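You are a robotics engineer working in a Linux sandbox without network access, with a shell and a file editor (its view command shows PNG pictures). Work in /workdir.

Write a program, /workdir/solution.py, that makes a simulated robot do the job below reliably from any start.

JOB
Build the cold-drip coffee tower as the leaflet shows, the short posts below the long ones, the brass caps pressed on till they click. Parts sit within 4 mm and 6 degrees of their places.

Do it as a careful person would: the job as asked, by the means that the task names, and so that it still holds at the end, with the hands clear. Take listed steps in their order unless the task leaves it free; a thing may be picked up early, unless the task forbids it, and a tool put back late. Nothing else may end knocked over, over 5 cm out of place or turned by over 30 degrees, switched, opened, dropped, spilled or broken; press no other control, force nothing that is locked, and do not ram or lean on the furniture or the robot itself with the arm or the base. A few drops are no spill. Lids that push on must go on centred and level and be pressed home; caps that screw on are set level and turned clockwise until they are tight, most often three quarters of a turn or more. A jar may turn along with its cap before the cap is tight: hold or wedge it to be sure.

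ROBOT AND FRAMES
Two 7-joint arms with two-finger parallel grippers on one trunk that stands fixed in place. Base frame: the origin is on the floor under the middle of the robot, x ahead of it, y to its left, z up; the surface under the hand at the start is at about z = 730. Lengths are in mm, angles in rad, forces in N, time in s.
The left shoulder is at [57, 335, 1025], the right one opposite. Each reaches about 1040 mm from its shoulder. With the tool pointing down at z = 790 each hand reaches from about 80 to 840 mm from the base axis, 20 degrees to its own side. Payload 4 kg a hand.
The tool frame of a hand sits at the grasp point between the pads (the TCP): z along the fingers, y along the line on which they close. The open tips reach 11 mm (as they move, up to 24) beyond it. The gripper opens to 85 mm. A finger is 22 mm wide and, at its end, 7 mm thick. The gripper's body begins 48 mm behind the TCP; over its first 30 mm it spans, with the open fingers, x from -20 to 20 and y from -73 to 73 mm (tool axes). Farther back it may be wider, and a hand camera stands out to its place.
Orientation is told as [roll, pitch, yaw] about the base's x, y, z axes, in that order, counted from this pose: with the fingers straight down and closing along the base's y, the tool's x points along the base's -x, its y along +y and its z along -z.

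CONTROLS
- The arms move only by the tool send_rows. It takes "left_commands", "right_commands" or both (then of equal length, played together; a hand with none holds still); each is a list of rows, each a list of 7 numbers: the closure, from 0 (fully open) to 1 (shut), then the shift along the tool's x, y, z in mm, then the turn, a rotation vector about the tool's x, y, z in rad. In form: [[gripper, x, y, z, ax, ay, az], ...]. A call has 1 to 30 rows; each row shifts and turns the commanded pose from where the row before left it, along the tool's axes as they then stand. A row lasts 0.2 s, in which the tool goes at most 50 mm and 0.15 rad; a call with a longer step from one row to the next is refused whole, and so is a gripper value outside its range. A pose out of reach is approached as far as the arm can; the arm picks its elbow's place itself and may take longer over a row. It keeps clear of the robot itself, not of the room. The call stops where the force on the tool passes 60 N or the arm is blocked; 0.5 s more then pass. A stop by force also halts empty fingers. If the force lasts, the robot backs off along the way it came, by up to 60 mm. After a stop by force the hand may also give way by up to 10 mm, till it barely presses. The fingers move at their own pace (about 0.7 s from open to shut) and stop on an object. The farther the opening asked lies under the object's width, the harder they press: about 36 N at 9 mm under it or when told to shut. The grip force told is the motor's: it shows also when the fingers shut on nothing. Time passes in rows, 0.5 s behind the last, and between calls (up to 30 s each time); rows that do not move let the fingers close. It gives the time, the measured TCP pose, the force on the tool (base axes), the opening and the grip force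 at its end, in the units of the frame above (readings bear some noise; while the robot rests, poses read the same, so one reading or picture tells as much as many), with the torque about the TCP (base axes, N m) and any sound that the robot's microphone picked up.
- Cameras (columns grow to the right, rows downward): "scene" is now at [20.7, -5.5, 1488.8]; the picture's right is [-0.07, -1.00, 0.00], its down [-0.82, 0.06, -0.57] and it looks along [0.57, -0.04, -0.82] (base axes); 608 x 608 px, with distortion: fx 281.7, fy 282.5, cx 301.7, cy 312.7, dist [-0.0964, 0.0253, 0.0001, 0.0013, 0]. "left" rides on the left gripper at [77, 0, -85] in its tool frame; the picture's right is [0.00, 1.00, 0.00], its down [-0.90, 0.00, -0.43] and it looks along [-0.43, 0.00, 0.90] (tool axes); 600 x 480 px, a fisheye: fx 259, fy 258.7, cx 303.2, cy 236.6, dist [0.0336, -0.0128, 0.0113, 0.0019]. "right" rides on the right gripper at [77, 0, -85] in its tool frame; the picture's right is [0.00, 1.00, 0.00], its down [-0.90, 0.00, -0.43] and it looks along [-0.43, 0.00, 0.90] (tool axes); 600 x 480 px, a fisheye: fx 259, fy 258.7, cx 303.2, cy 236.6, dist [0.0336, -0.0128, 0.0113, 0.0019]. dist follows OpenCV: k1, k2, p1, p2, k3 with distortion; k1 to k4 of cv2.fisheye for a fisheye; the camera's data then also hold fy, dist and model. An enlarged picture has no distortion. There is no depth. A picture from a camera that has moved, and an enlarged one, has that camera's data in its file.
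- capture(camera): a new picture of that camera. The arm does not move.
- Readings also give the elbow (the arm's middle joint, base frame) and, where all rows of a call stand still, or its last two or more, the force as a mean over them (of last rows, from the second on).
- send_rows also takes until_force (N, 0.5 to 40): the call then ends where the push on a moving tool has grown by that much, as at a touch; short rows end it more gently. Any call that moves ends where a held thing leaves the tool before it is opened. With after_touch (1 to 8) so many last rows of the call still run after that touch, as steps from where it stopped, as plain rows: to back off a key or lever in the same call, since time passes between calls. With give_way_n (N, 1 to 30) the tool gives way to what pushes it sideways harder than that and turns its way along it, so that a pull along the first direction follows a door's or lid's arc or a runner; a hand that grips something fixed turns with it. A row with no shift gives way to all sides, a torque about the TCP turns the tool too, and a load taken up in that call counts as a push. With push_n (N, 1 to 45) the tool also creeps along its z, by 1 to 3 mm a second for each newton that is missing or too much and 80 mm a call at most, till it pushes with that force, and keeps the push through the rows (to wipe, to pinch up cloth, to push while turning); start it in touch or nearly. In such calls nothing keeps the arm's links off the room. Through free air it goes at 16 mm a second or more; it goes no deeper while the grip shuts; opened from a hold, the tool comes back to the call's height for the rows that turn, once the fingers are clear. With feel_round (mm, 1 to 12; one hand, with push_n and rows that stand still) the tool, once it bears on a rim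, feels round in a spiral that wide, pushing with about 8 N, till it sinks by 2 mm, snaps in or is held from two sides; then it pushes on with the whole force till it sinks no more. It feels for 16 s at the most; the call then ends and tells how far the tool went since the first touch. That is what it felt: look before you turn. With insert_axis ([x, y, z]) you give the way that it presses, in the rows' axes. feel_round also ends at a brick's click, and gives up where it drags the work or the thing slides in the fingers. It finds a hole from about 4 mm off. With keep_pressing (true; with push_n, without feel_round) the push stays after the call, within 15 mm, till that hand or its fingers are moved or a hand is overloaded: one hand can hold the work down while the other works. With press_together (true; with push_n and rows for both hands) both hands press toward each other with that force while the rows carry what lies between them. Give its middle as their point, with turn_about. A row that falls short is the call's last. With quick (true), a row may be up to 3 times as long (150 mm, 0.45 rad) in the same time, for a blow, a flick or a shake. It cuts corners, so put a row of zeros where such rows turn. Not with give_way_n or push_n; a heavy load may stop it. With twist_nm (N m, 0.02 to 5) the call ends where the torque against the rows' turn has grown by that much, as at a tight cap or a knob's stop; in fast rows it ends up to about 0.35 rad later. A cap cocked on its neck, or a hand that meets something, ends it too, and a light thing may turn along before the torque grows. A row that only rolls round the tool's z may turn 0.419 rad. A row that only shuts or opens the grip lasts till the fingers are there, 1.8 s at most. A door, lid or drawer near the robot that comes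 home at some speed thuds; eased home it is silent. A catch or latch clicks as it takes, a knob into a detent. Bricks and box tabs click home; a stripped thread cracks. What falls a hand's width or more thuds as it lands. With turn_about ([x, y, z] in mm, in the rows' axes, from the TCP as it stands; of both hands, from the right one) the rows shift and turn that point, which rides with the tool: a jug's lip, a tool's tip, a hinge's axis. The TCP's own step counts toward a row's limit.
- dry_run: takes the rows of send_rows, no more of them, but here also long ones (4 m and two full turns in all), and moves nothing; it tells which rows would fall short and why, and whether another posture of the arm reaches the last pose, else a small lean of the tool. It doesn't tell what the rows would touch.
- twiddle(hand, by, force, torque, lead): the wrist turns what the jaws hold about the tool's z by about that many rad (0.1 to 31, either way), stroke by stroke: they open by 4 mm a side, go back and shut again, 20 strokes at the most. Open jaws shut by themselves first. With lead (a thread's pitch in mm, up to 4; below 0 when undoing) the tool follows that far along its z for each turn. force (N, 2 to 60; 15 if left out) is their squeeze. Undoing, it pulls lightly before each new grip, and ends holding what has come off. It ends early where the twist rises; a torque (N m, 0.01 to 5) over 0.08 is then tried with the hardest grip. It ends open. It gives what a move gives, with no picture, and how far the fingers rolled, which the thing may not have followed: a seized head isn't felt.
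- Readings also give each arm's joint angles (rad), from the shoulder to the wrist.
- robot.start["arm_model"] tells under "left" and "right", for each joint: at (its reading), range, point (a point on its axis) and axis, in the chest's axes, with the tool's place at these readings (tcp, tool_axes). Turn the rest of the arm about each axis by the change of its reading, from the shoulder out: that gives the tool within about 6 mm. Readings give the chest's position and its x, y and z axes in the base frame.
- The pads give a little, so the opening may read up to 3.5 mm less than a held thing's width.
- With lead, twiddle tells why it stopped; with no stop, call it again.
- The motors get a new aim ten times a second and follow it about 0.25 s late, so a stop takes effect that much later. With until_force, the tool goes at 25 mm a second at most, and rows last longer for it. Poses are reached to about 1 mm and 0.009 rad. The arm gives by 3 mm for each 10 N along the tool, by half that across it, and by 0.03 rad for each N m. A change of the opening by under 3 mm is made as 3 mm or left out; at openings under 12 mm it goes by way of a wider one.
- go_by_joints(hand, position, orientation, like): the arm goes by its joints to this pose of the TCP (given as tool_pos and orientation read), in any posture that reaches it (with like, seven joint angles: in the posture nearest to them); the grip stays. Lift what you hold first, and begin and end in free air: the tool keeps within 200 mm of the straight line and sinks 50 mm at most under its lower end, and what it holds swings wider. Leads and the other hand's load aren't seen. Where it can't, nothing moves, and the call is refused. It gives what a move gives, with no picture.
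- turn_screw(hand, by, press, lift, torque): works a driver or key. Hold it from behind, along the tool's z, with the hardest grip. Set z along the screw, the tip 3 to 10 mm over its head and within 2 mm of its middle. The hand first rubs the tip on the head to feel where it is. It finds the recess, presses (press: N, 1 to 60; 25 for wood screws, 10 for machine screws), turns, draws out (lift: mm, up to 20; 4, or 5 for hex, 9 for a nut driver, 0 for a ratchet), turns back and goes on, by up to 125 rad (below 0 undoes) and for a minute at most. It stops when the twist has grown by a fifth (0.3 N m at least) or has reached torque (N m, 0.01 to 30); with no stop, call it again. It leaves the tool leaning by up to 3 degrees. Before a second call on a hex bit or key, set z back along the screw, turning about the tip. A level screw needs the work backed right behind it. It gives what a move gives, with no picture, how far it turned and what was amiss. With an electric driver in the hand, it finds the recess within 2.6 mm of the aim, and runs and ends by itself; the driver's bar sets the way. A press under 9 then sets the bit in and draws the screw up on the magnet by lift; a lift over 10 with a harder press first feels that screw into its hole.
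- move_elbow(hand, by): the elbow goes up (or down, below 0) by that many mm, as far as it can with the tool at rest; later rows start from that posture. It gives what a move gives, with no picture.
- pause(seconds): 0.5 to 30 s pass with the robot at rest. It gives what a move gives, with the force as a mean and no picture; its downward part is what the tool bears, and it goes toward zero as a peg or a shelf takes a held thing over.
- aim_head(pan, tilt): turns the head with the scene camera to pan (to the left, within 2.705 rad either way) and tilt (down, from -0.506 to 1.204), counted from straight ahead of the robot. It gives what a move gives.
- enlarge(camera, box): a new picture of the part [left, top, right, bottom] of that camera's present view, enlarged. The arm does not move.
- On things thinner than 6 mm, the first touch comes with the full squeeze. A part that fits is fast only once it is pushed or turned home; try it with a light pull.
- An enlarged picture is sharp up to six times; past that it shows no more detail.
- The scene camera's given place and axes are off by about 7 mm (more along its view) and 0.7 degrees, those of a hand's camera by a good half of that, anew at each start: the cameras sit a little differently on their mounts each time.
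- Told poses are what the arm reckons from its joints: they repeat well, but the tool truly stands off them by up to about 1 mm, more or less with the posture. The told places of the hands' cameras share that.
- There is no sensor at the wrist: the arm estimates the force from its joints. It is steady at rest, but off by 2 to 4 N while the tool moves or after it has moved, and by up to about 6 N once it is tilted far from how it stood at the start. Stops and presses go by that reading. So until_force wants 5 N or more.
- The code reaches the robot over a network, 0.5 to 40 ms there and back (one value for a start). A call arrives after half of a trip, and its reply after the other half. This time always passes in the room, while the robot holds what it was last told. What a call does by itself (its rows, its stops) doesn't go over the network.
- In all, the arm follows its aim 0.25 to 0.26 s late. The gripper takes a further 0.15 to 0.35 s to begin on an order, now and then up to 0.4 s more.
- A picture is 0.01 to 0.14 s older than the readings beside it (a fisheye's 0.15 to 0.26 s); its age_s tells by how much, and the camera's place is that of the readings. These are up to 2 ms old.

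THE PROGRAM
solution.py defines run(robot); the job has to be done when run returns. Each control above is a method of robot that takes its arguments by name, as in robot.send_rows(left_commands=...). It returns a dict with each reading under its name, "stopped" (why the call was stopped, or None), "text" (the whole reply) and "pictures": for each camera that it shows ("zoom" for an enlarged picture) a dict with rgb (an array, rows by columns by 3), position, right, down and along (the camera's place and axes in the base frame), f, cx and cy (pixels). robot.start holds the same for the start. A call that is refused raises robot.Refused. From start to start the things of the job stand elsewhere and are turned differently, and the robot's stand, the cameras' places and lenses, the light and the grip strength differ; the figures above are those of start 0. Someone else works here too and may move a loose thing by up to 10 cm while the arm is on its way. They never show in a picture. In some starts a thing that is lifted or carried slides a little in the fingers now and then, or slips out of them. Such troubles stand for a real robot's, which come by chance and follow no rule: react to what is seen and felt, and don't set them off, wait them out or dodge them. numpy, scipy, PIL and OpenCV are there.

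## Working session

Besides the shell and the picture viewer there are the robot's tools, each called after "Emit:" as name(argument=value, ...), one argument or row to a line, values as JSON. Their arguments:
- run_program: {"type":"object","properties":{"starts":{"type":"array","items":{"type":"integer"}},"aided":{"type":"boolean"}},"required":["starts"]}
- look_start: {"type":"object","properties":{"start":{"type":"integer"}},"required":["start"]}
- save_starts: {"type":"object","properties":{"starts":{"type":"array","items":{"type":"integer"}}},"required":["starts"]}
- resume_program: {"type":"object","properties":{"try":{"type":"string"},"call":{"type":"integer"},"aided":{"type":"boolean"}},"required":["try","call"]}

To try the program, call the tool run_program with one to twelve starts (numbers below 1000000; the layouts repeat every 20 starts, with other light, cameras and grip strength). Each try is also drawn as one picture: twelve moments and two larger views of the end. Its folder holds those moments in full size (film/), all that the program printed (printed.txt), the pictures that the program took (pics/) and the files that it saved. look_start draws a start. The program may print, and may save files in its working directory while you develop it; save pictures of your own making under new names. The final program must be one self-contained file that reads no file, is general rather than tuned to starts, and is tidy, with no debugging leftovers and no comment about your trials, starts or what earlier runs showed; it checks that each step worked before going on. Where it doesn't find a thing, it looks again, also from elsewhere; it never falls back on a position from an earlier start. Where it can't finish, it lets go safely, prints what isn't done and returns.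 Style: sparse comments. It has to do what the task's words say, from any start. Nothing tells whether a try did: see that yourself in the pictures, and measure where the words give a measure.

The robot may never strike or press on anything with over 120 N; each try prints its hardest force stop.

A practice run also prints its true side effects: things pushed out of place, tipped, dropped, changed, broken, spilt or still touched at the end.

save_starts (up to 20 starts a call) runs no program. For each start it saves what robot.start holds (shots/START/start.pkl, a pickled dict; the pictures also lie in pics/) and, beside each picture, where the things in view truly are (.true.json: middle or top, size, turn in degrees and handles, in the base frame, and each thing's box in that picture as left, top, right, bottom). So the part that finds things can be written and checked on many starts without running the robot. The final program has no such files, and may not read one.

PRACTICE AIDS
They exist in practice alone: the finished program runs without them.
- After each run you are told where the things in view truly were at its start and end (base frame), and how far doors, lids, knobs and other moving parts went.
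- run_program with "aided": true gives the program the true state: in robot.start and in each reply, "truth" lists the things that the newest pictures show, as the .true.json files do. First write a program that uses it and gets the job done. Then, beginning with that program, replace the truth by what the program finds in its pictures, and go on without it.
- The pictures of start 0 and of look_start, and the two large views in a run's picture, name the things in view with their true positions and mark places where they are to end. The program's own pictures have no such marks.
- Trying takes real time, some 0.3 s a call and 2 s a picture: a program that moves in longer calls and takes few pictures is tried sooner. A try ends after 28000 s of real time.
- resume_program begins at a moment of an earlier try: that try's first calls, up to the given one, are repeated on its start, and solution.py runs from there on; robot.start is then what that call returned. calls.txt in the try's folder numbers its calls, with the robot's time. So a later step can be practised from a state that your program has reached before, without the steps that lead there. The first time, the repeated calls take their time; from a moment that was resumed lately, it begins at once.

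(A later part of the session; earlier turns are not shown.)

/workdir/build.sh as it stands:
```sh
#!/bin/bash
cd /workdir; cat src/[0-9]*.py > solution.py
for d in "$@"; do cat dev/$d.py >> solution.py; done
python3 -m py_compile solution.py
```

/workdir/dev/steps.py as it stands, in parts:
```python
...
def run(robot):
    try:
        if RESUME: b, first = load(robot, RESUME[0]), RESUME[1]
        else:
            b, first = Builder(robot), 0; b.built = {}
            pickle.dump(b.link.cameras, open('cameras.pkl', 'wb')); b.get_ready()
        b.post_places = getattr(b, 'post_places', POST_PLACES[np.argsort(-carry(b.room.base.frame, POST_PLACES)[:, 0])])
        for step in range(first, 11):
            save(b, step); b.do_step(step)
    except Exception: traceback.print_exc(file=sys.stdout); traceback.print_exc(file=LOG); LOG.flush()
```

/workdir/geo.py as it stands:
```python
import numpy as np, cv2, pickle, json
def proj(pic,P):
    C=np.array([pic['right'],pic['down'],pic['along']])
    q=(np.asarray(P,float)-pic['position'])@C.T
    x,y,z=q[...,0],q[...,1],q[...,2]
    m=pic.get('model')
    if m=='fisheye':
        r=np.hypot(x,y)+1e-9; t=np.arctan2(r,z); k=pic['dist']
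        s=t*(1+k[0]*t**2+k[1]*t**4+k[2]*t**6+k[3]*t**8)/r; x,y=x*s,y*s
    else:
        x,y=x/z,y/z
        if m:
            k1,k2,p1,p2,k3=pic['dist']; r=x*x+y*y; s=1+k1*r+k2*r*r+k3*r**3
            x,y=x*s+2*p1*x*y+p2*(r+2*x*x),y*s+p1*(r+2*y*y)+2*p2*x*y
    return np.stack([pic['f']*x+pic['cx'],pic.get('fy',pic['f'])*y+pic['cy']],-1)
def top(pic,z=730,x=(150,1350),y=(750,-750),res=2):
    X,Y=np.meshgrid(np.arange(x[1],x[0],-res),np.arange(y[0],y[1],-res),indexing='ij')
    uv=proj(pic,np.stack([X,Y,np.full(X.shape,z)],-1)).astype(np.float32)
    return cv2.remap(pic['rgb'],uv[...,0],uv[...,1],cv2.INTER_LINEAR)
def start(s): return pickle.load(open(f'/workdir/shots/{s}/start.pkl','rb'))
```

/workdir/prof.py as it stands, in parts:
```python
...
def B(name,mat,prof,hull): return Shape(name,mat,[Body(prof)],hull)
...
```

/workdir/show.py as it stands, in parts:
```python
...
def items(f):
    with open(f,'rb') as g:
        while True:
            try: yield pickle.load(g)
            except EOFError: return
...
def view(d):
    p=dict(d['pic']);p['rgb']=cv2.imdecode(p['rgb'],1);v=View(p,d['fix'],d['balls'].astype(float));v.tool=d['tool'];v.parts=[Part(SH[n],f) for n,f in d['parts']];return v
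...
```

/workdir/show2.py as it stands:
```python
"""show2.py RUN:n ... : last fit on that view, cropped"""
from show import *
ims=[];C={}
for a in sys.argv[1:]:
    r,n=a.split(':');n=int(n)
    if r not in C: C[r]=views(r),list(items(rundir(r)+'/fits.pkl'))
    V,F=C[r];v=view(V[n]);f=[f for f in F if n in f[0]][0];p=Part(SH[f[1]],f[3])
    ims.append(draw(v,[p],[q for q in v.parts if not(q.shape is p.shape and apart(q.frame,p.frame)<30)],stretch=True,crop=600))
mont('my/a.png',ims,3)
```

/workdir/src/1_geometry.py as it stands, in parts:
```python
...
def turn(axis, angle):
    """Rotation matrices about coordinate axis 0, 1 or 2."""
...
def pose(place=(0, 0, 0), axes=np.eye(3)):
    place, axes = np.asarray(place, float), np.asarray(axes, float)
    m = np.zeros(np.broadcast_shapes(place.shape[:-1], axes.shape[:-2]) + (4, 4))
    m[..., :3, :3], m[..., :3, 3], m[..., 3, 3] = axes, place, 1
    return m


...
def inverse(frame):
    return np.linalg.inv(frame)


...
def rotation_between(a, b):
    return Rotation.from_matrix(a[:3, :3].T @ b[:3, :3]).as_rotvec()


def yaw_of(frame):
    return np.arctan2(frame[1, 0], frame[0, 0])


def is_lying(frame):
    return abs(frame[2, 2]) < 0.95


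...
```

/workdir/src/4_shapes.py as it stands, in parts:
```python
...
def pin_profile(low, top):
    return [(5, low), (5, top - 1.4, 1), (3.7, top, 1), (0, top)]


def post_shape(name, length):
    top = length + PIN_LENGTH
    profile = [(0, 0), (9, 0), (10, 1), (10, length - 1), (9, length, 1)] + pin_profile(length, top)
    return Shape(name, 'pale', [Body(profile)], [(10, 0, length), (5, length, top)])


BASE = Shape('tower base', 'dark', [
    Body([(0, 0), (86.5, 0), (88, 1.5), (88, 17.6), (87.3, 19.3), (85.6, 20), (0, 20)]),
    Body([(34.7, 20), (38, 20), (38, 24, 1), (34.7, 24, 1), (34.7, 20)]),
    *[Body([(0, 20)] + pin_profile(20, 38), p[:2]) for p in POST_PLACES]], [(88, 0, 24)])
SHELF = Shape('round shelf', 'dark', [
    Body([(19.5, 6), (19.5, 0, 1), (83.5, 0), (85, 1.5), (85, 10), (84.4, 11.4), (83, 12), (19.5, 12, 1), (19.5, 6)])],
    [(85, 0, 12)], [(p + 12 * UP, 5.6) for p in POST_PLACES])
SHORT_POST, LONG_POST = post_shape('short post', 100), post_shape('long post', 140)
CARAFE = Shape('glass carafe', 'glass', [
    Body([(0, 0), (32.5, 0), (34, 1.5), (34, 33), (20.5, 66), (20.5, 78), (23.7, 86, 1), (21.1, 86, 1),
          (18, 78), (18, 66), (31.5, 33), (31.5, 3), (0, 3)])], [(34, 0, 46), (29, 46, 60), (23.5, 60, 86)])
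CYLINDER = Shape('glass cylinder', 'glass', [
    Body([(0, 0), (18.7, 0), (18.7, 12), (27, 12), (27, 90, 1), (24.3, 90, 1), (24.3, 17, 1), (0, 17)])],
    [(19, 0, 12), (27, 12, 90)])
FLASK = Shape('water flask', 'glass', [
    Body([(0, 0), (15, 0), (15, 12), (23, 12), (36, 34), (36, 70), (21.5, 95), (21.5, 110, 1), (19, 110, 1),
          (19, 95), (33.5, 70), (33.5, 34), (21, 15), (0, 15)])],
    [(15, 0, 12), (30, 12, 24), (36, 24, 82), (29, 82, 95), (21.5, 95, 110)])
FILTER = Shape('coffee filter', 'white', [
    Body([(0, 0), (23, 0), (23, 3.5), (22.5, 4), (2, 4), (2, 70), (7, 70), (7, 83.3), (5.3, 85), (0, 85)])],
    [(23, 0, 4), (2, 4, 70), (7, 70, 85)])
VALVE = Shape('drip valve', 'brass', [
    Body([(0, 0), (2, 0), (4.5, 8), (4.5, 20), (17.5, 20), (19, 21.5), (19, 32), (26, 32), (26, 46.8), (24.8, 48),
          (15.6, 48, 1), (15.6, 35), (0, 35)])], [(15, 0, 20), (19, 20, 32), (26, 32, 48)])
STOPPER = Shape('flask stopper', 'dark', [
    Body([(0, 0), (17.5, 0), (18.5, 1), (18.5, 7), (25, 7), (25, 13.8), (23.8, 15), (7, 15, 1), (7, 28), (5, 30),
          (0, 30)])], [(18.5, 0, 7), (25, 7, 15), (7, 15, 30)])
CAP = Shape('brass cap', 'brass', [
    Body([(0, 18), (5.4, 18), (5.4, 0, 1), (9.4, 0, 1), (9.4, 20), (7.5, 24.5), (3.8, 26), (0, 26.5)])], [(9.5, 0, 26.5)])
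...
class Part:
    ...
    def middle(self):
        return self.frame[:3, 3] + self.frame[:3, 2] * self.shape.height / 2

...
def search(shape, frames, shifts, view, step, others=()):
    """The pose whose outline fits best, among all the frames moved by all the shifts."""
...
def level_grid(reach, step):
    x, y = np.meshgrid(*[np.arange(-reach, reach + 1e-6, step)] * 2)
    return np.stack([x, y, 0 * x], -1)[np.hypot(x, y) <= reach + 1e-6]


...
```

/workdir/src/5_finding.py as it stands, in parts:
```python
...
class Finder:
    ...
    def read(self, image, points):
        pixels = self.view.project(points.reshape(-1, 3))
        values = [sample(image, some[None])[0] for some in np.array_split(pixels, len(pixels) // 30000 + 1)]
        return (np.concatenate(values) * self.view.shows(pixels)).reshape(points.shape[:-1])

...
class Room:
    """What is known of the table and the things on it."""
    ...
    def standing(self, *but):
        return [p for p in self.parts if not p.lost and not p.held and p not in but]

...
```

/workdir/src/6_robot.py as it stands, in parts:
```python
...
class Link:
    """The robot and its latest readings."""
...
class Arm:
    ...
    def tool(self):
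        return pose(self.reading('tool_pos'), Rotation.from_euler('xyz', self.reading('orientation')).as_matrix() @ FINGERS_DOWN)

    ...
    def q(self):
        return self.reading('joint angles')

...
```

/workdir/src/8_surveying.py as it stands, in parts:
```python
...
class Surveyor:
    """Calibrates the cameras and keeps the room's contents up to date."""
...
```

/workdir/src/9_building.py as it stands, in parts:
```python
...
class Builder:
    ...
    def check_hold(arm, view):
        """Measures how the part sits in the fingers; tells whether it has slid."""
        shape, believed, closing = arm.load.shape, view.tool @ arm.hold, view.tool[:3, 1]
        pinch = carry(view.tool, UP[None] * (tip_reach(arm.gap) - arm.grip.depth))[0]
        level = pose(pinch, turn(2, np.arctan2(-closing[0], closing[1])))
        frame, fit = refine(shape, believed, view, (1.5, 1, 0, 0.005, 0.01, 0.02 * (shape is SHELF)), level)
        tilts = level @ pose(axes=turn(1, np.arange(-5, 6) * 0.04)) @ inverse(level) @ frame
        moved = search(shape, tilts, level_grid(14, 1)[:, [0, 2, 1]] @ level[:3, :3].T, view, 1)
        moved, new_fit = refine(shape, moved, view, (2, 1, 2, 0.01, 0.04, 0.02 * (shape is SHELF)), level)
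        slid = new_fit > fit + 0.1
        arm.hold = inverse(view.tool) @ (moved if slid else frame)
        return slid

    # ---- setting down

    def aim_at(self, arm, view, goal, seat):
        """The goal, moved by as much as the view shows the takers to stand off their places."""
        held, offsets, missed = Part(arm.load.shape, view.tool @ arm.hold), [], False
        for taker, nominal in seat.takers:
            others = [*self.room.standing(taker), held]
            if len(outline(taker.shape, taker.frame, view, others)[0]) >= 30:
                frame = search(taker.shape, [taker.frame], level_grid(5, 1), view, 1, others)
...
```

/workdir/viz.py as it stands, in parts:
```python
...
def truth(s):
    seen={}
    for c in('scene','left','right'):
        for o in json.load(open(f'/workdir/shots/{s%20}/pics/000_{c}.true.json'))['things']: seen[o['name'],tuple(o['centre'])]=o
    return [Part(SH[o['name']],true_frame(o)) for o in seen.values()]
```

```bash
cd /workdir && python3 - <<'E'
def sub(path, a, b):
    s=open(path).read(); assert s.count(a)>=1, (path,a); open(path,'w').write(s.replace(a,b,1))
p='src/4_shapes.py'
sub(p,"return [(5, low), (5, top - 1.4, 1), (3.7, top, 1), (0, top)]","return [(5, low), (5, top - 1.6, 1), (3.4, top, 1), (0, top)]")
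sub(p,"(10, length - 1), (9, length, 1)]","(10, length - 0.4), (9.8, length, 1)]")
sub(p,"(34, 1.5), (34, 33), (20.5, 66), (20.5, 78), (23.7, 86, 1), (21.1, 86, 1),\n          (18, 78), (18, 66)","(34.4, 1.5), (34.4, 32.3), (20.5, 67), (20.5, 78), (24.3, 85.5, 1), (21.7, 85.5, 1),\n          (18, 78), (18, 67)")
sub(p,"(27, 12), (27, 90, 1), (24.3, 90, 1), (24.3, 17, 1), (0, 17)]","(26.8, 12), (26.8, 89.3, 1), (24.3, 89.3, 1), (24.3, 15, 1), (0, 15)]")
sub(p,"(23, 3.5), (22.5, 4), (2, 4), (2, 70), (7, 70), (7, 83.3), (5.3, 85), (0, 85)]","(23, 4), (22.5, 4.5), (2, 4.5), (2, 70), (6.9, 70), (6.9, 83.3), (5.2, 85), (0, 85)]")
sub(p,"(26, 46.8), (24.8, 48),\n          (15.6, 48, 1), (15.6, 35)","(26, 47), (24.6, 48.5),\n          (15.5, 48.5, 1), (15.5, 35)")
p='src/9_building.py'
s=open(p).read();a=s.index("        frame, fit = refine(shape, believed");b=s.index("    # ---- setting down")
s=s[:a]+'''        twist, in_pads = 0.02 * (shape is SHELF), level_grid(14, 1)[:, [0, 2, 1]] @ level[:3, :3].T
        kept = refine(shape, believed, view, (1.5, 1, 0, 0.005, 0.01, twist), level)
        tilts = level @ pose(axes=turn(1, np.arange(-5, 6) * 0.04)) @ inverse(level) @ kept[0]
        sunk = refine(shape, search(shape, [believed], in_pads, view, 1), view, (2, 1, 2, 0.005, 0.01, twist), level)
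        swung = refine(shape, search(shape, tilts, in_pads, view, 1), view, (2, 1, 2, 0.01, 0.04, twist), level)
        best = np.argmax([kept[1], sunk[1] - 0.06, swung[1] - 0.12])
        arm.hold = inverse(view.tool) @ (kept, sunk, swung)[best][0]
        return best > 0

'''+s[b:]
open(p,'w').write(s)
E
cat > dev/trace.py <<'E'


# ================= development harness
import pickle, sys, traceback, os
np.set_printoptions(precision=1, suppress=True, linewidth=200)
cv2.setNumThreads(1)
SPENT = {}; T0 = time.time()
LOG = open('log.txt', 'w'); N = [0]; WORLD = []; TRUTH = [[]]; B = [None]; QUIET = [0]
def say(*a): _print(*a, file=LOG, flush=True)
_print = print
def print(*a): _print(*a); say('!!', 'call', N[0], *a)
def watch(truth):
    things = truth['things'] if isinstance(truth, dict) else truth
    TRUTH[0] = things
    held = [a for a in B[0].arms if a.load] if B[0] else []
    for o in things:
        c = np.array(o['centre'], float)
        if any(a.load.shape.name == o['name'] and np.linalg.norm(a.tool[:3, 3] - c) < 110 for a in held): continue
        d = [np.linalg.norm(c - w) for n, w in WORLD if n == o['name']]
        if not d or min(d) > 3:
            WORLD.append((o['name'], c))
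            if d and N[0] > 15: say('    TRUE new place #%d' % N[0], o['name'], c, 'tilt', o.get('tilt'), 'from nearest %.0f' % min(d))
def true_error(shape, frame):
    m = Part(shape, frame).middle; os_ = [o for o in TRUTH[0] if o['name'] == shape.name]
    if not os_: return ''
    o = min(os_, key=lambda o: np.linalg.norm(m - o['centre']))
    return 'ERR %s tilt %s/%.0f' % (m - o['centre'], o.get('tilt'), np.degrees(np.arccos(np.clip(frame[2, 2], -1, 1))))
_call = Link.call
def call(self, control, **k):
    t0 = time.time(); r = _call(self, control, **k); N[0] += 1; SPENT[control] = SPENT.get(control, 0) + np.array([1, time.time() - t0])
    if r.get('truth') and control in ('capture', 'enlarge'):
        try: watch(r['truth'])
        except Exception as e: say('watch failed', e, str(r['truth'])[:300])
    if 'feel_round' in k or 'push_n' in k: say('   ', r['text'].split('\nclock')[0][:420])
    extra = [l for l in r['text'].split('\n') if 'heard' in l]
    if control in ('send_rows', 'go_by_joints'):
        h = k.get('hand') or ('left' if 'left_commands' in k else 'right')
        rows = k.get(h + '_commands'); opts = {a: b for a, b in k.items() if a not in ('hand', 'position', 'orientation', 'like', 'insert_axis') and 'commands' not in a}
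        say('  #%d t%.0f' % (N[0], r['clock']), h[0], ('rows%d %s %s' % (len(rows), np.sum(rows, 0)[1:4].round(1), list(opts.values()) or '')) if rows else 'joints',
            'at', np.array(r[h + '_tool_pos']), 'F', np.array(r[h + '_ft_force']).round(), 'gap', r[h + '_finger_gap'], 'g%.0f' % r[h + '_grasp_force'], ('STOP ' + r['stopped'].split('): ')[-1][:70]) if r['stopped'] else '', extra or '')
    elif extra: say('  #%d' % N[0], control, extra)
    return r
Link.call = call
def keep(v, room, **more):
    v.n = N[0]; p = dict(v.picture); p['rgb'] = cv2.imencode('.jpg', np.uint8(p['rgb']), [cv2.IMWRITE_JPEG_QUALITY, 90])[1]
    with open('views.pkl', 'ab') as f:
        pickle.dump(dict(n=N[0], pic=p, balls=np.float32(v.balls), parts=[(q.shape.name, q.frame) for q in room.standing()], truth=TRUTH[0], **more), f)
    return v
_look = Arm.look
def look(self, *a, **k):
    v = _look(self, *a, **k)
    return keep(v, self.room, arm=self.name, fix=self.fix, tool=v.tool, gap=self.gap, load=self.load and self.load.shape.name, hold=self.hold)
Arm.look = look
_scene_view = Surveyor.scene_view
def scene_view(self):
    v = keep(_scene_view(self), self.room, arm='scene', fix=self.scene_fix, tool=None, gap=0, load=None, hold=None); say('  SCENE', v.n); return v
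Surveyor.scene_view = scene_view
_take_stock = Room.take_stock
def take_stock(self, view):
    before = [(p.frame, p.lost) for p in self.parts]; t = time.time(); _take_stock(self, view)
    say('  STOCK %.0fs' % (time.time() - t), [p.shape.name + (' LOST' if p.lost else ' %s%s' % (p.middle.round(), ' lying' * int(is_lying(p.frame))))
                                            for p, (f, l) in zip(self.parts, before) if p.lost or (p.frame is not f and (f is not None or N[0] > 60))])
Room.take_stock = take_stock
def note(view, shape, frame, f, fit, tag='fit'):
    say('    ' + tag, getattr(view, 'n', 0), shape.name, f[:3, 3], 'moved', f[:3, 3] - frame[:3, 3], 'rot', np.degrees(frame[:3, :3] @ rotation_between(frame, f)), fit if isinstance(fit, str) else '%.2f' % fit, true_error(shape, f))
    with open('fits.pkl', 'ab') as g: pickle.dump(([getattr(view, 'n', 0)], shape.name, frame, f, fit), g)
FITS = []
_refine = refine
def refine(shape, frame, view, *a, **k):
    f, fit = _refine(shape, frame, view, *a, **k); FITS.append(fit)
    if not QUIET[0]: note(view, shape, frame, f, fit)
    return f, fit
def quiet(fn):
    def g(part, view, *a, **k):
        QUIET[0] += 1; f, fit = fn(part, view, *a, **k); QUIET[0] -= 1
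        if not QUIET[0]: note(view, part.shape, part.frame, f, fit, fn.__name__)
        return f, fit
    return g
settle, locate = quiet(settle), quiet(locate)
_check_hold = Builder.check_hold
def check_hold(self, arm, view):
    before = view.tool @ arm.hold; QUIET[0] += 1; FITS.clear(); r = _check_hold(arm, view); QUIET[0] -= 1
    note(view, arm.load.shape, before, view.tool @ arm.hold, ' '.join('%.2f' % f for f in FITS), 'SLID' if r else 'hold'); return r
Builder.check_hold = check_hold
_set_down = Builder.set_down
def set_down(self, arm, seat):
    p = arm.load; _set_down(self, arm, seat); say('  SEATED', p.shape.name, 'left %.1f' % ((arm.tool @ arm.hold)[2, 3] - p.frame[2, 3]), 'off nominal', (p.frame - seat.frame)[:2, 3])
Builder.set_down = set_down
_calibrate = calibrate
def calibrate(*a):
    r = _calibrate(*a); say('CAL', r[0][:3], np.degrees(r[0][3:]), 'err %.2f' % r[2], len(a[0]), [(p.shape.name, f[:2, 3], round(float(np.degrees(yaw_of(f))), 1)) for p, f in r[1].items()]); return r
_plan_move = plan_move
def plan_move(arms, part, *a, **k):
    t = time.time(); p = _plan_move(arms, part, *a, **k); T = part.frame @ p.on_part
    say('PLAN', part.shape.name, part.frame[:3, 3].round(), p.arm.name, 'cost %.1f w%d lean %d head %d' % (p.cost, p.grip.width, round(np.degrees(np.arccos(-p.on_part[2, 2]))), np.degrees(np.arctan2(T[1, 2], T[0, 2]))), '%.0fs' % (time.time() - t))
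    return p
SHAPES = {s.name: s for s in (BASE, SHELF, SHORT_POST, LONG_POST, CARAFE, CYLINDER, FLASK, FILTER, VALVE, STOPPER, CAP)}
def save(b, name):
    class P(pickle.Pickler):
        def persistent_id(s, o):
            if isinstance(o, Shape): return ('shape', o.name)
            if o is b.link: return ('link', 0)
            if isinstance(o, View) or (isinstance(o, dict) and 'rgb' in o): return ('none', 0)
            if isinstance(o, type) and globals().get(o.__name__) is o and o.__module__ == Part.__module__: return ('class', o.__name__)
    with open('state_%s.pkl' % name, 'wb') as f: P(f).dump((N[0], b))
    say('STATE', name, 'call', N[0], 'real %.0f' % (time.time() - T0))
def load(robot, path):
    link = Link.__new__(Link); link.robot = robot; link.now = dict(robot.start); link.heard = []
    link.cameras = pickle.load(open(os.path.dirname(path) + '/cameras.pkl', 'rb'))
    class U(pickle.Unpickler):
        def persistent_load(s, i): return {'shape': lambda: SHAPES[i[1]], 'link': lambda: link, 'none': lambda: None, 'class': lambda: globals()[i[1]]}[i[0]]()
    N[0], b = U(open(path, 'rb')).load()
    return b
_do_step = Builder.do_step
def do_step(self, number, attempt):
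    save(self, '%d%s' % (number, '_%d' % attempt if attempt else '')); return _do_step(self, number, attempt)
Builder.do_step = do_step
def resumed(robot): return None
_run, _Builder = run, Builder
def run(robot):
    global Builder
    b = resumed(robot)
    if b:
        b.get_ready = lambda attempt: b.__dict__.pop('get_ready')
    b = B[0] = b or _Builder(robot)
    pickle.dump({k: dict(p, rgb=np.zeros_like(p['rgb'][..., :3]) + 9) for k, p in b.link.cameras.items()}, open('cameras.pkl', 'wb'))
    Builder = lambda robot: b
    globals()['Builder'] = type('Builder', (), {'__new__': lambda c, r: b}); b.__class__ = _Builder
    try:
        Builder = _Builder; _Builder.__new__ = staticmethod(lambda c, *a: b if a else object.__new__(c)); _Builder.__init__ = lambda s, r: None
        _run(robot)
    except Exception: traceback.print_exc(file=sys.stdout); traceback.print_exc(file=LOG)
    say('END real %.0f' % (time.time() - T0), 'clock', b.link.now.get('clock'), {k: v.round().tolist() for k, v in SPENT.items()})
E
python3 - <<'E'
s=open('/workdir/dev/trace.py').read()
a=s.index("    Builder = lambda robot: b");b=s.index("    except Exception: traceback.print_exc(file=sys.stdout)")
s=s[:a]+"""    _Builder.__new__ = staticmethod(lambda c, *a: b if a else object.__new__(c)); _Builder.__init__ = lambda s, r: None
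    try: _run(robot)
"""+s[b:]
s=s.replace("    global Builder\n","")
open('/workdir/dev/trace.py','w').write(s)
E
cat > dev/top.py <<'E'
def resumed(robot):
    b = load(robot, '/workdir/runs/012_start0/state_11.pkl')
    b.surveyor = Surveyor(b.link, b.room, b.arms); b.surveyor.scene_fix = b.scene_fix
    b.built[BASE] = b.room.base; b.done = 11
    return b
E
./build.sh trace top
```

```text
(no output)
```

Emit:
resume_program(
  try="011_start0",
  call=364,
  aided=true,
)

```text
start 0: the program ran to its end; ended at 669 s after 170 calls; force stops 0; side effects: none; picture: runs/013_start0/film.png
truly, at the start (base frame, mm): tower base middle [640.0, -45.0, 749.0], turned -90.0 degrees; glass carafe middle [494.0, -209.0, 773.0], turned -103.0 degrees; short post middle [478.0, 220.0, 808.0], turned -84.0 degrees; short post middle [484.0, 160.0, 808.0], turned -84.0 degrees; short post middle [491.0, 100.0, 808.0], turned -84.0 degrees; round shelf middle [705.0, 170.0, 736.0], turned -75.0 degrees; long post middle [537.0, 226.0, 828.0], turned -84.0 degrees; long post middle [544.0, 166.0, 828.0], turned -84.0 degrees; long post middle [551.0, 107.0, 828.0], turned -84.0 degrees; round shelf middle [678.0, -253.0, 736.0], turned -112.0 degrees; glass cylinder middle [480.0, -60.0, 775.0], turned 80.0 degrees; coffee filter middle [631.0, -492.0, 772.0], turned -9.0 degrees; drip valve middle [506.0, -307.0, 754.0], turned -166.0 degrees; water flask middle [687.0, -415.0, 811.0], turned -90.0 degrees; flask stopper middle [507.0, -396.0, 745.0], turned 8.0 degrees; brass cap middle [704.0, 313.0, 739.0], turned 169.0 degrees
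truly, at the end (base frame, mm): tower base middle [640.0, -45.0, 749.0], turned -90.0 degrees; glass carafe middle [640.0, -44.0, 793.0], turned -134.0 degrees; short post middle [608.0, -101.0, 814.0], turned 151.0 degrees; short post middle [608.0, 10.0, 814.0], turned -149.0 degrees; round shelf middle [640.0, -45.0, 1008.0], turned -90.0 degrees; long post middle [609.0, -100.0, 946.0], turned -104.0 degrees; long post middle [608.0, 10.0, 946.0], turned -75.0 degrees; long post middle [704.0, -45.0, 946.0], turned -29.0 degrees; round shelf middle [641.0, -45.0, 856.0], turned -90.0 degrees; glass cylinder middle [640.0, -46.0, 895.0], turned 81.0 degrees; coffee filter middle [641.0, -46.0, 909.0], turned 96.0 degrees; drip valve middle [506.0, -307.0, 754.0], turned -166.0 degrees; water flask middle [687.0, -415.0, 811.0], turned -90.0 degrees; flask stopper middle [507.0, -396.0, 745.0], turned 8.0 degrees; brass cap middle [704.0, 313.0, 739.0], turned 169.0 degrees; brass cap middle [608.0, 9.0, 1028.0], turned 75.0 degrees
Trouble: no hand can take the brass cap there.
Trouble: no hand can take the brass cap there.
Trouble: no hand can take the brass cap there.
Trouble: no hand can take the brass cap there.
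Trouble: no hand can take the brass cap there.
Trouble: no hand can take the brass cap there.
Trouble: no hand can take the brass cap there.
Trouble: no hand can take the brass cap there.
Trouble: no hand can take the brass cap there.
Trouble: no hand can take the brass cap there.
Trouble: no hand can take the brass cap there.
Trouble: no hand can take the brass cap there.
Trouble: no hand can take the brass cap there.
Stopped: 7 attempts at a step failed. Not in place: brass cap, drip valve, water flask, flask stopper
```

```bash
cd /workdir; cut -c1-190 runs/013_start0/log.txt | head -95
```

```text
STATE 11 call 364 real 0
PLAN brass cap [712. 314. 740.] left cost 8.4 w19 lean 70 head 0 0s
  #365 t516 l joints at [ 869.7  226.  1210.1] F [ 0. -1.  0.] gap 84.8 g0  
  #366 t519 l joints at [661.  314.1 832.5] F [2. 0. 1.] gap 84.8 g0  
  #367 t521 l rows1 [0. 0. 0.]  at [661.7 313.8 832.9] F [ 1. -0.  1.] gap 31.2 g0  
    TRUE new place #368 short post [608.  10. 814.] tilt 0 from nearest 111
    TRUE new place #368 long post [608.  10. 946.] tilt 0 from nearest 111
    TRUE new place #368 long post [704. -45. 946.] tilt 0 from nearest 110
    TRUE new place #368 round shelf [641. -45. 856.] tilt 0 from nearest 152
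    TRUE new place #368 brass cap [452. 355. 739.] tilt 90 from nearest 255
    locate 368 brass cap [690.8 315.3 739.5] moved [-21.2   1.3   0. ] rot [ -0.   0. 169.] 0.89 ERR [-0.2 -0.2  0.5] tilt 90/90
!! call 368 Trouble: no hand can take the brass cap there.
STATE 11_1 call 368 real 17
  #370 t529 l joints at [ 702.1  458.5 1306.1] F [ 1. -3. -0.] gap 31.2 g0  
    TRUE new place #375 short post [704. -45. 814.] tilt 0 from nearest 111
  SCENE 378
  STOCK 0s []
!! call 378 Trouble: no hand can take the brass cap there.
STATE 11_2 call 378 real 35
  SCENE 387
  STOCK 0s []
!! call 387 Trouble: no hand can take the brass cap there.
STATE 11_3 call 387 real 47
  SCENE 396
  STOCK 0s []
PLAN brass cap [521.  13. 740.] left cost 8.8 w19 lean 70 head 17 0s
  #397 t544 l joints at [557.7 310.4 939.7] F [ 1.  1. -0.] gap 31.2 g0  
  #398 t546 l joints at [473.4  -2.8 832.7] F [ 1.  0. -0.] gap 31.2 g0  
  #399 t547 l rows1 [0. 0. 0.]  at [473.3  -2.8 832.8] F [ 1.  0. -0.] gap 31.2 g0  
    locate 400 brass cap [524.   11.2 739.5] moved [ 2.6 -2.   0. ] rot [ 0.  -0.  -5.6] 0.93 ERR [  59.  -346.7    0.5] tilt 90/90
  #401 t549 l rows4 [-1.9  1.1 55.7]  at [493.3   3.8 780.9] F [-1. -1.  1.] gap 31.2 g0  
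    settle 402 brass cap [524.4  10.9 739.5] moved [ 0.4 -0.3  0. ] rot [-0.  -0.  -0.2] 0.90 ERR [  59.5 -346.9    0.5] tilt 90/90
  #403 t551 l rows5 [-0.3 -0.3 25.1] [8] at [502.9   5.5 757.9] F [-0. -1.  1.] gap 31.2 g0  
  #404 t553 l rows1 [0. 0. 0.]  at [502.9   5.6 757.8] F [-0. -0.  1.] gap 18.8 g36  
    hold 405 brass cap [524.6  10.5 739.2] moved [ 0.2 -0.3 -0.3] rot [-0.2  0.9 -0. ] 0.93 0.94 0.94 ERR [  59.7 -347.3    0.4] tilt 90/89
  #406 t556 l rows8 [-20.5  -0.  -56.4]  at [502.8   5.6 818.2] F [ 0. -1. -2.] gap 18.8 g36  
    hold 407 brass cap [524.6  10.7 799.2] moved [ 0.1 -0.  -0.1] rot [-0.1  0.4 -0. ] 0.76 0.76 0.72 ERR [  59.7 -347.1   60.5] tilt 90/89
  #408 t561 l joints at [463.4  63.4 919.6] F [ 0.  2. -2.] gap 18.8 g36  
  #409 t565 l joints at [ 527.8  -11.7 1211.4] F [ 1.  1. -1.] gap 18.8 g36  
  #410 t567 l joints at [ 704.5  -35.6 1076. ] F [-0.  1.  1.] gap 18.8 g36  
    hold 411 brass cap [ 704.4  -52.8 1052.2] moved [-0.1 -0.  -0. ] rot [-0.2  0.  -0. ] 0.95 0.95 0.97 ERR [   0.4 -365.7  326.4] tilt 90/0
    fit 411 long post [704.3 -42.9 862. ] moved [-0.5  0.2  0. ] rot [ 0.  0. -0.] 0.90 ERR [0.3 2.1 0. ] tilt 0/0
  #412 t569 l rows1 [-3.7  0.2 -9.5]  at [ 703.8  -25.3 1075.7] F [ 1. -0.  0.] gap 18.8 g36  
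  #413 t570 l joints at [ 705.   -25.1 1060. ] F [1. 0. 0.] gap 18.8 g36  
    hold 414 brass cap [ 704.6  -42.3 1036.2] moved [-0.   0.1 -0. ] rot [-0.1  0.  -0. ] 0.85 0.85 0.48 ERR [   0.6 -355.2  310.4] tilt 90/0
  #415 t572 l rows7 [-26.   -0.1  10.4] [12] at [ 704.2  -26.6 1037.6] F [2. 1. 8.] gap 18.8 g36  
  #416 t573 l rows1 [ 5.8  0.1 -0.9]  at [ 704.2  -26.6 1037.8] F [2. 1. 2.] gap 18.8 g36  
  #417 t574 l rows1 [0. 0. 0.]  at [ 704.3  -27.1 1037.7] F [2. 1. 1.] gap 30.8 g0  
  SEATED brass cap left -0.0 off nominal [-0.2  1.6]
  #418 t575 l rows3 [ 28.4  -0.1 -11.1]  at [ 704.2  -26.9 1068.4] F [ 2.  1. -0.] gap 30.8 g0  
  #419 t577 l rows4 [-2.7 -0.2 12.6]  at [ 703.9  -37.7 1060.8] F [2. 2. 2.] gap 0.0 g29  
  #420 t581 l rows15 [-33.5   0.1  13.1] [30] at [ 704.8  -40.8 1056.4] F [1. 1. 3.] gap 0.0 g26 STOP the force on the tool changed by as much as was asked; the commanded p ['heard: snap']
  #421 t581 l rows1 [0. 0. 0.]  at [ 704.7  -40.7 1056.3] F [1. 1. 3.] gap 0.0 g26  
  #422 t582 l rows1 [ 7.   0.2 -6.1]  at [ 703.3  -37.6 1064. ] F [2. 1. 1.] gap 0.0 g29  
  #423 t584 l rows6 [ -0.  -0. -60.]  at [ 704.    19.1 1086.9] F [ 2. -1. -0.] gap 0.0 g29  
    fit 424 brass cap [ 704.2  -42.6 1014. ] moved [-0.2  0.3  0. ] rot [ 0.  0. -0.] 0.95 ERR [   0.2 -355.6  288.2] tilt 90/0
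STATE 12 call 424 real 197
!! call 424 Trouble: no hand can take the brass cap there.
STATE 12_1 call 424 real 197
  #426 t590 l joints at [ 701.9  458.7 1305.4] F [ 1. -2.  1.] gap 0.0 g29  
  SCENE 434
  STOCK 0s []
!! call 434 Trouble: no hand can take the brass cap there.
STATE 12_2 call 434 real 220
  SCENE 443
  STOCK 0s []
!! call 443 Trouble: no hand can take the brass cap there.
STATE 12_3 call 443 real 237
  SCENE 452
  STOCK 0s []
PLAN brass cap [444. 367. 740.] left cost 7.9 w19 lean 70 head 108 0s
  #453 t605 l joints at [459.5 318.6 833.3] F [ 1. -1. -0.] gap 0.0 g29  
  #454 t606 l rows1 [0. 0. 0.]  at [459.7 318.7 833.4] F [ 1. -1. -1.] gap 30.8 g0  
    locate 455 brass cap [446.4 367.8 739.5] moved [2.  0.9 0. ] rot [-0.  -0.   5.8] 0.89 ERR [-0.3  0.7  0.5] tilt 90/90
  #456 t608 l rows4 [-0.2 -6.1 55.1]  at [459.3 338.8 780.9] F [-0. -1. -0.] gap 30.8 g0  
    settle 457 brass cap [446.3 368.  739.5] moved [-0.   0.2  0. ] rot [0.  0.  0.2] 0.88 ERR [-0.3  0.9  0.5] tilt 90/90
  #458 t610 l rows5 [-0.2 -0.2 25.1] [8] at [455.7 345.8 757.8] F [ 0. -0. -1.] gap 30.8 g0  
  #459 t612 l rows1 [0. 0. 0.]  at [455.7 345.8 757.9] F [ 0.  0. -0.] gap 18.8 g36  
    hold 460 brass cap [445.9 368.5 739.2] moved [-0.4  0.5 -0.3] rot [-0.9 -0.4 -0. ] 0.94 0.94 0.90 ERR [0.3 1.4 0.4] tilt 90/89
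  #461 t615 l rows8 [-20.5  -0.  -56.4]  at [456.  346.3 817.9] F [-0. -0. -3.] gap 18.8 g36  
    hold 462 brass cap [445.7 369.1 798.9] moved [-0.1  0.1 -0.1] rot [-0.3 -0.2 -0. ] 0.90 0.89 0.80 ERR [0.1 1.  0.2] tilt 90/89
  #463 t620 l joints at [ 636.   121.5 1149.9] F [ 3.  0. -1.] gap 18.8 g36  
  #464 t622 l joints at [ 613.6   19.  1077.1] F [1. 2. 0.] gap 18.8 g36  
    hold 465 brass cap [ 608.7    3.  1051.5] moved [-0. -0.  0.] rot [0. 0. 0.] 0.94 0.94 0.96 ERR [ 0.7  2.  -2.3] tilt 2/0
    fit 465 long post [608.5  12.8 862. ] moved [-0.  -0.3  0. ] rot [0. 0. 0.] 0.80 ERR [0.5 1.8 0. ] tilt 0/0
  #466 t624 l rows1 [-3.6  2.9 -9.1]  at [ 612.9   29.2 1078. ] F [ 1. -1. -1.] gap 18.8 g36  
  #467 t624 l joints at [ 613.    30.3 1061.6] F [2. 1. 0.] gap 18.8 g36  
    hold 468 brass cap [ 608.2   13.8 1036.3] moved [-0.   0.1  0. ] rot [ 0.1  0.  -0. ] 0.86 0.86 0.87 ERR [ 0.2  1.8 -1.5] tilt 2/0
  #469 t627 l rows8 [-26.1  -0.1  10.3] [12] at [ 612.6   29.  1038.9] F [ 2.  1. 10.] gap 18.8 g36  
  #470 t628 l rows1 [ 5.7  0.2 -1.1]  at [ 612.5   29.1 1039. ] F [2. 1. 3.] gap 18.8 g36  
  #471 t629 l rows1 [0. 0. 0.]  at [ 612.7   28.5 1038.4] F [2. 1. 1.] gap 30.8 g0  
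  SEATED brass cap left -0.5 off nominal [-0.2  1.5]
  #472 t630 l rows3 [ 28.5  -0.1 -10.8]  at [ 612.4   29.  1069.3] F [ 2.  2. -2.] gap 30.8 g0  
  #473 t632 l rows4 [-4.  -0.2 13.2]  at [ 610.    18.2 1060.5] F [ 2.  1. -0.] gap 0.0 g28  
  #474 t635 l rows15 [-33.7   0.1  12.7] [30] at [ 610.3   15.4 1056.7] F [2. 1. 1.] gap 0.0 g26 STOP the force on the tool changed by as much as was asked; the commanded p ['heard: snap']
```

```bash
cd /workdir; cat t5.py; cat t4.py | head -30; grep -n 'true\b\|def ' geo.py | head
```

```text
from viz import *
import time,sys
from geo import start
class Rb:
    def __init__(s,k): s.start=start(k)
def seats(base):
    up=lambda z,p=np.zeros(3):base@pose(p+UP*z)
    order=POST_PLACES[np.argsort(-carry(base,POST_PLACES)[:,0])]
    return [(CARAFE,up(20),4)]+[(SHORT_POST,up(20,p),18) for p in order]+[(SHELF,up(120),28),(CYLINDER,up(122),10),(FILTER,up(136),76)]+[(LONG_POST,up(132,p),16) for p in order]+[(SHELF,up(272),28)]+[(CAP,up(284,p),16) for p in order]+[(VALVE,up(252),32),(FLASK,up(288),12),(STOPPER,up(391),7)]
for s in map(int,sys.argv[1:]):
    log=pickle.load(open(f'runs/007_start{s}/log.pkl','rb'))
    R=Room();R.furnish(View(log[0],np.zeros(6)));R.take_stock(View(stitch(log[1:]),np.zeros(6)))
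    L=Link(Rb(s));arms=[Arm(L,n,R) for n in('left','right')]
    for sh,F,d in seats(R.base.frame):
        t=time.time();c=[p for p in R.standing() if p.shape is sh and not p.built]
        if not c: continue
        p=c[0];seat=Seat(F,d,[])
        try:
            pl=plan_move(arms,p,seat);T=p.frame@pl.on_part
            c,q,sp=placing(pl.arm,p,pl.grip,inverse(pl.on_part),seat,R.obstacles(p,top=False));k=c.argmin()
            print(s,sh.name,pl.arm.name,'cost %.1f (place %.1f) w%d lean %d head %d'%(pl.cost,c[k],pl.grip.width,np.degrees(np.arccos(-pl.on_part[2,2])),np.degrees(np.arctan2(T[1,2],T[0,2]))),pl.posture.round(1),q[k].round(1),'%.1fs'%(time.time()-t))
        except Trouble as e: print(s,e)
        p.frame=F;p.built=True
from viz import *
import time,sys
ims=[]
for s in range(10):
    log=pickle.load(open(f'runs/007_start{s}/log.pkl','rb'))
    R=Room();R.furnish(View(log[0],np.zeros(6)));t=time.time()
    v=View(stitch(log[1:]),np.zeros(6));R.take_stock(v);tr=truth(s);t1=time.time()-t
    b=[p for p in tr if p.shape is BASE][0];off=b.frame[:3,3]-R.base.frame[:3,3]
    out=[]
    for p in tr:
        c=[q for q in R.standing() if q.shape is p.shape]
        if not c: out.append(p.shape.name+' missing');continue
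        q=min(c,key=lambda q:np.linalg.norm(middle_of(q)+off-middle_of(p)));d=np.linalg.norm(middle_of(q)+off-middle_of(p))
        dy=(np.degrees(yaw_of(q.frame)-yaw_of(p.frame))+60)%120-60 if p.shape in(BASE,SHELF) else np.degrees(np.arccos(np.clip(p.frame[:3,2]@q.frame[:3,2],-1,1)))
        if d>12 or abs(dy)>4: out.append('%s d%d a%d'%(p.shape.name,d,dy))
    fr=[p.frame for p in R.parts];t=time.time();R.take_stock(v)
    print(s,len(R.standing()),out,'again',[p.shape.name for p,f in zip(R.parts,fr) if p.frame is not f or not p.seen],round(t1),round(time.time()-t))
    im=np.array(draw(v,R.standing(),stretch=True))
    for F,h,z in((R.block,BLOCK_HALF,38),(R.rack,RACK_HALF,14)):
        cv2.polylines(im,[v.project(carry(F,np.array([[1,1,1],[1,-1,1],[-1,-1,1],[-1,1,1]])*[*h[:2],z])).astype(np.int32)],True,(255,255,0),2)
    ims.append(Image.fromarray(im).crop((0,150,1676,900)))
mont('my/a.png',[ims[i] for i in(0,4,5,6,7,8)],2,.55)
2:def proj(pic,P):
16:def top(pic,z=730,x=(150,1350),y=(750,-750),res=2):
20:def start(s): return pickle.load(open(f'/workdir/shots/{s}/start.pkl','rb'))
```

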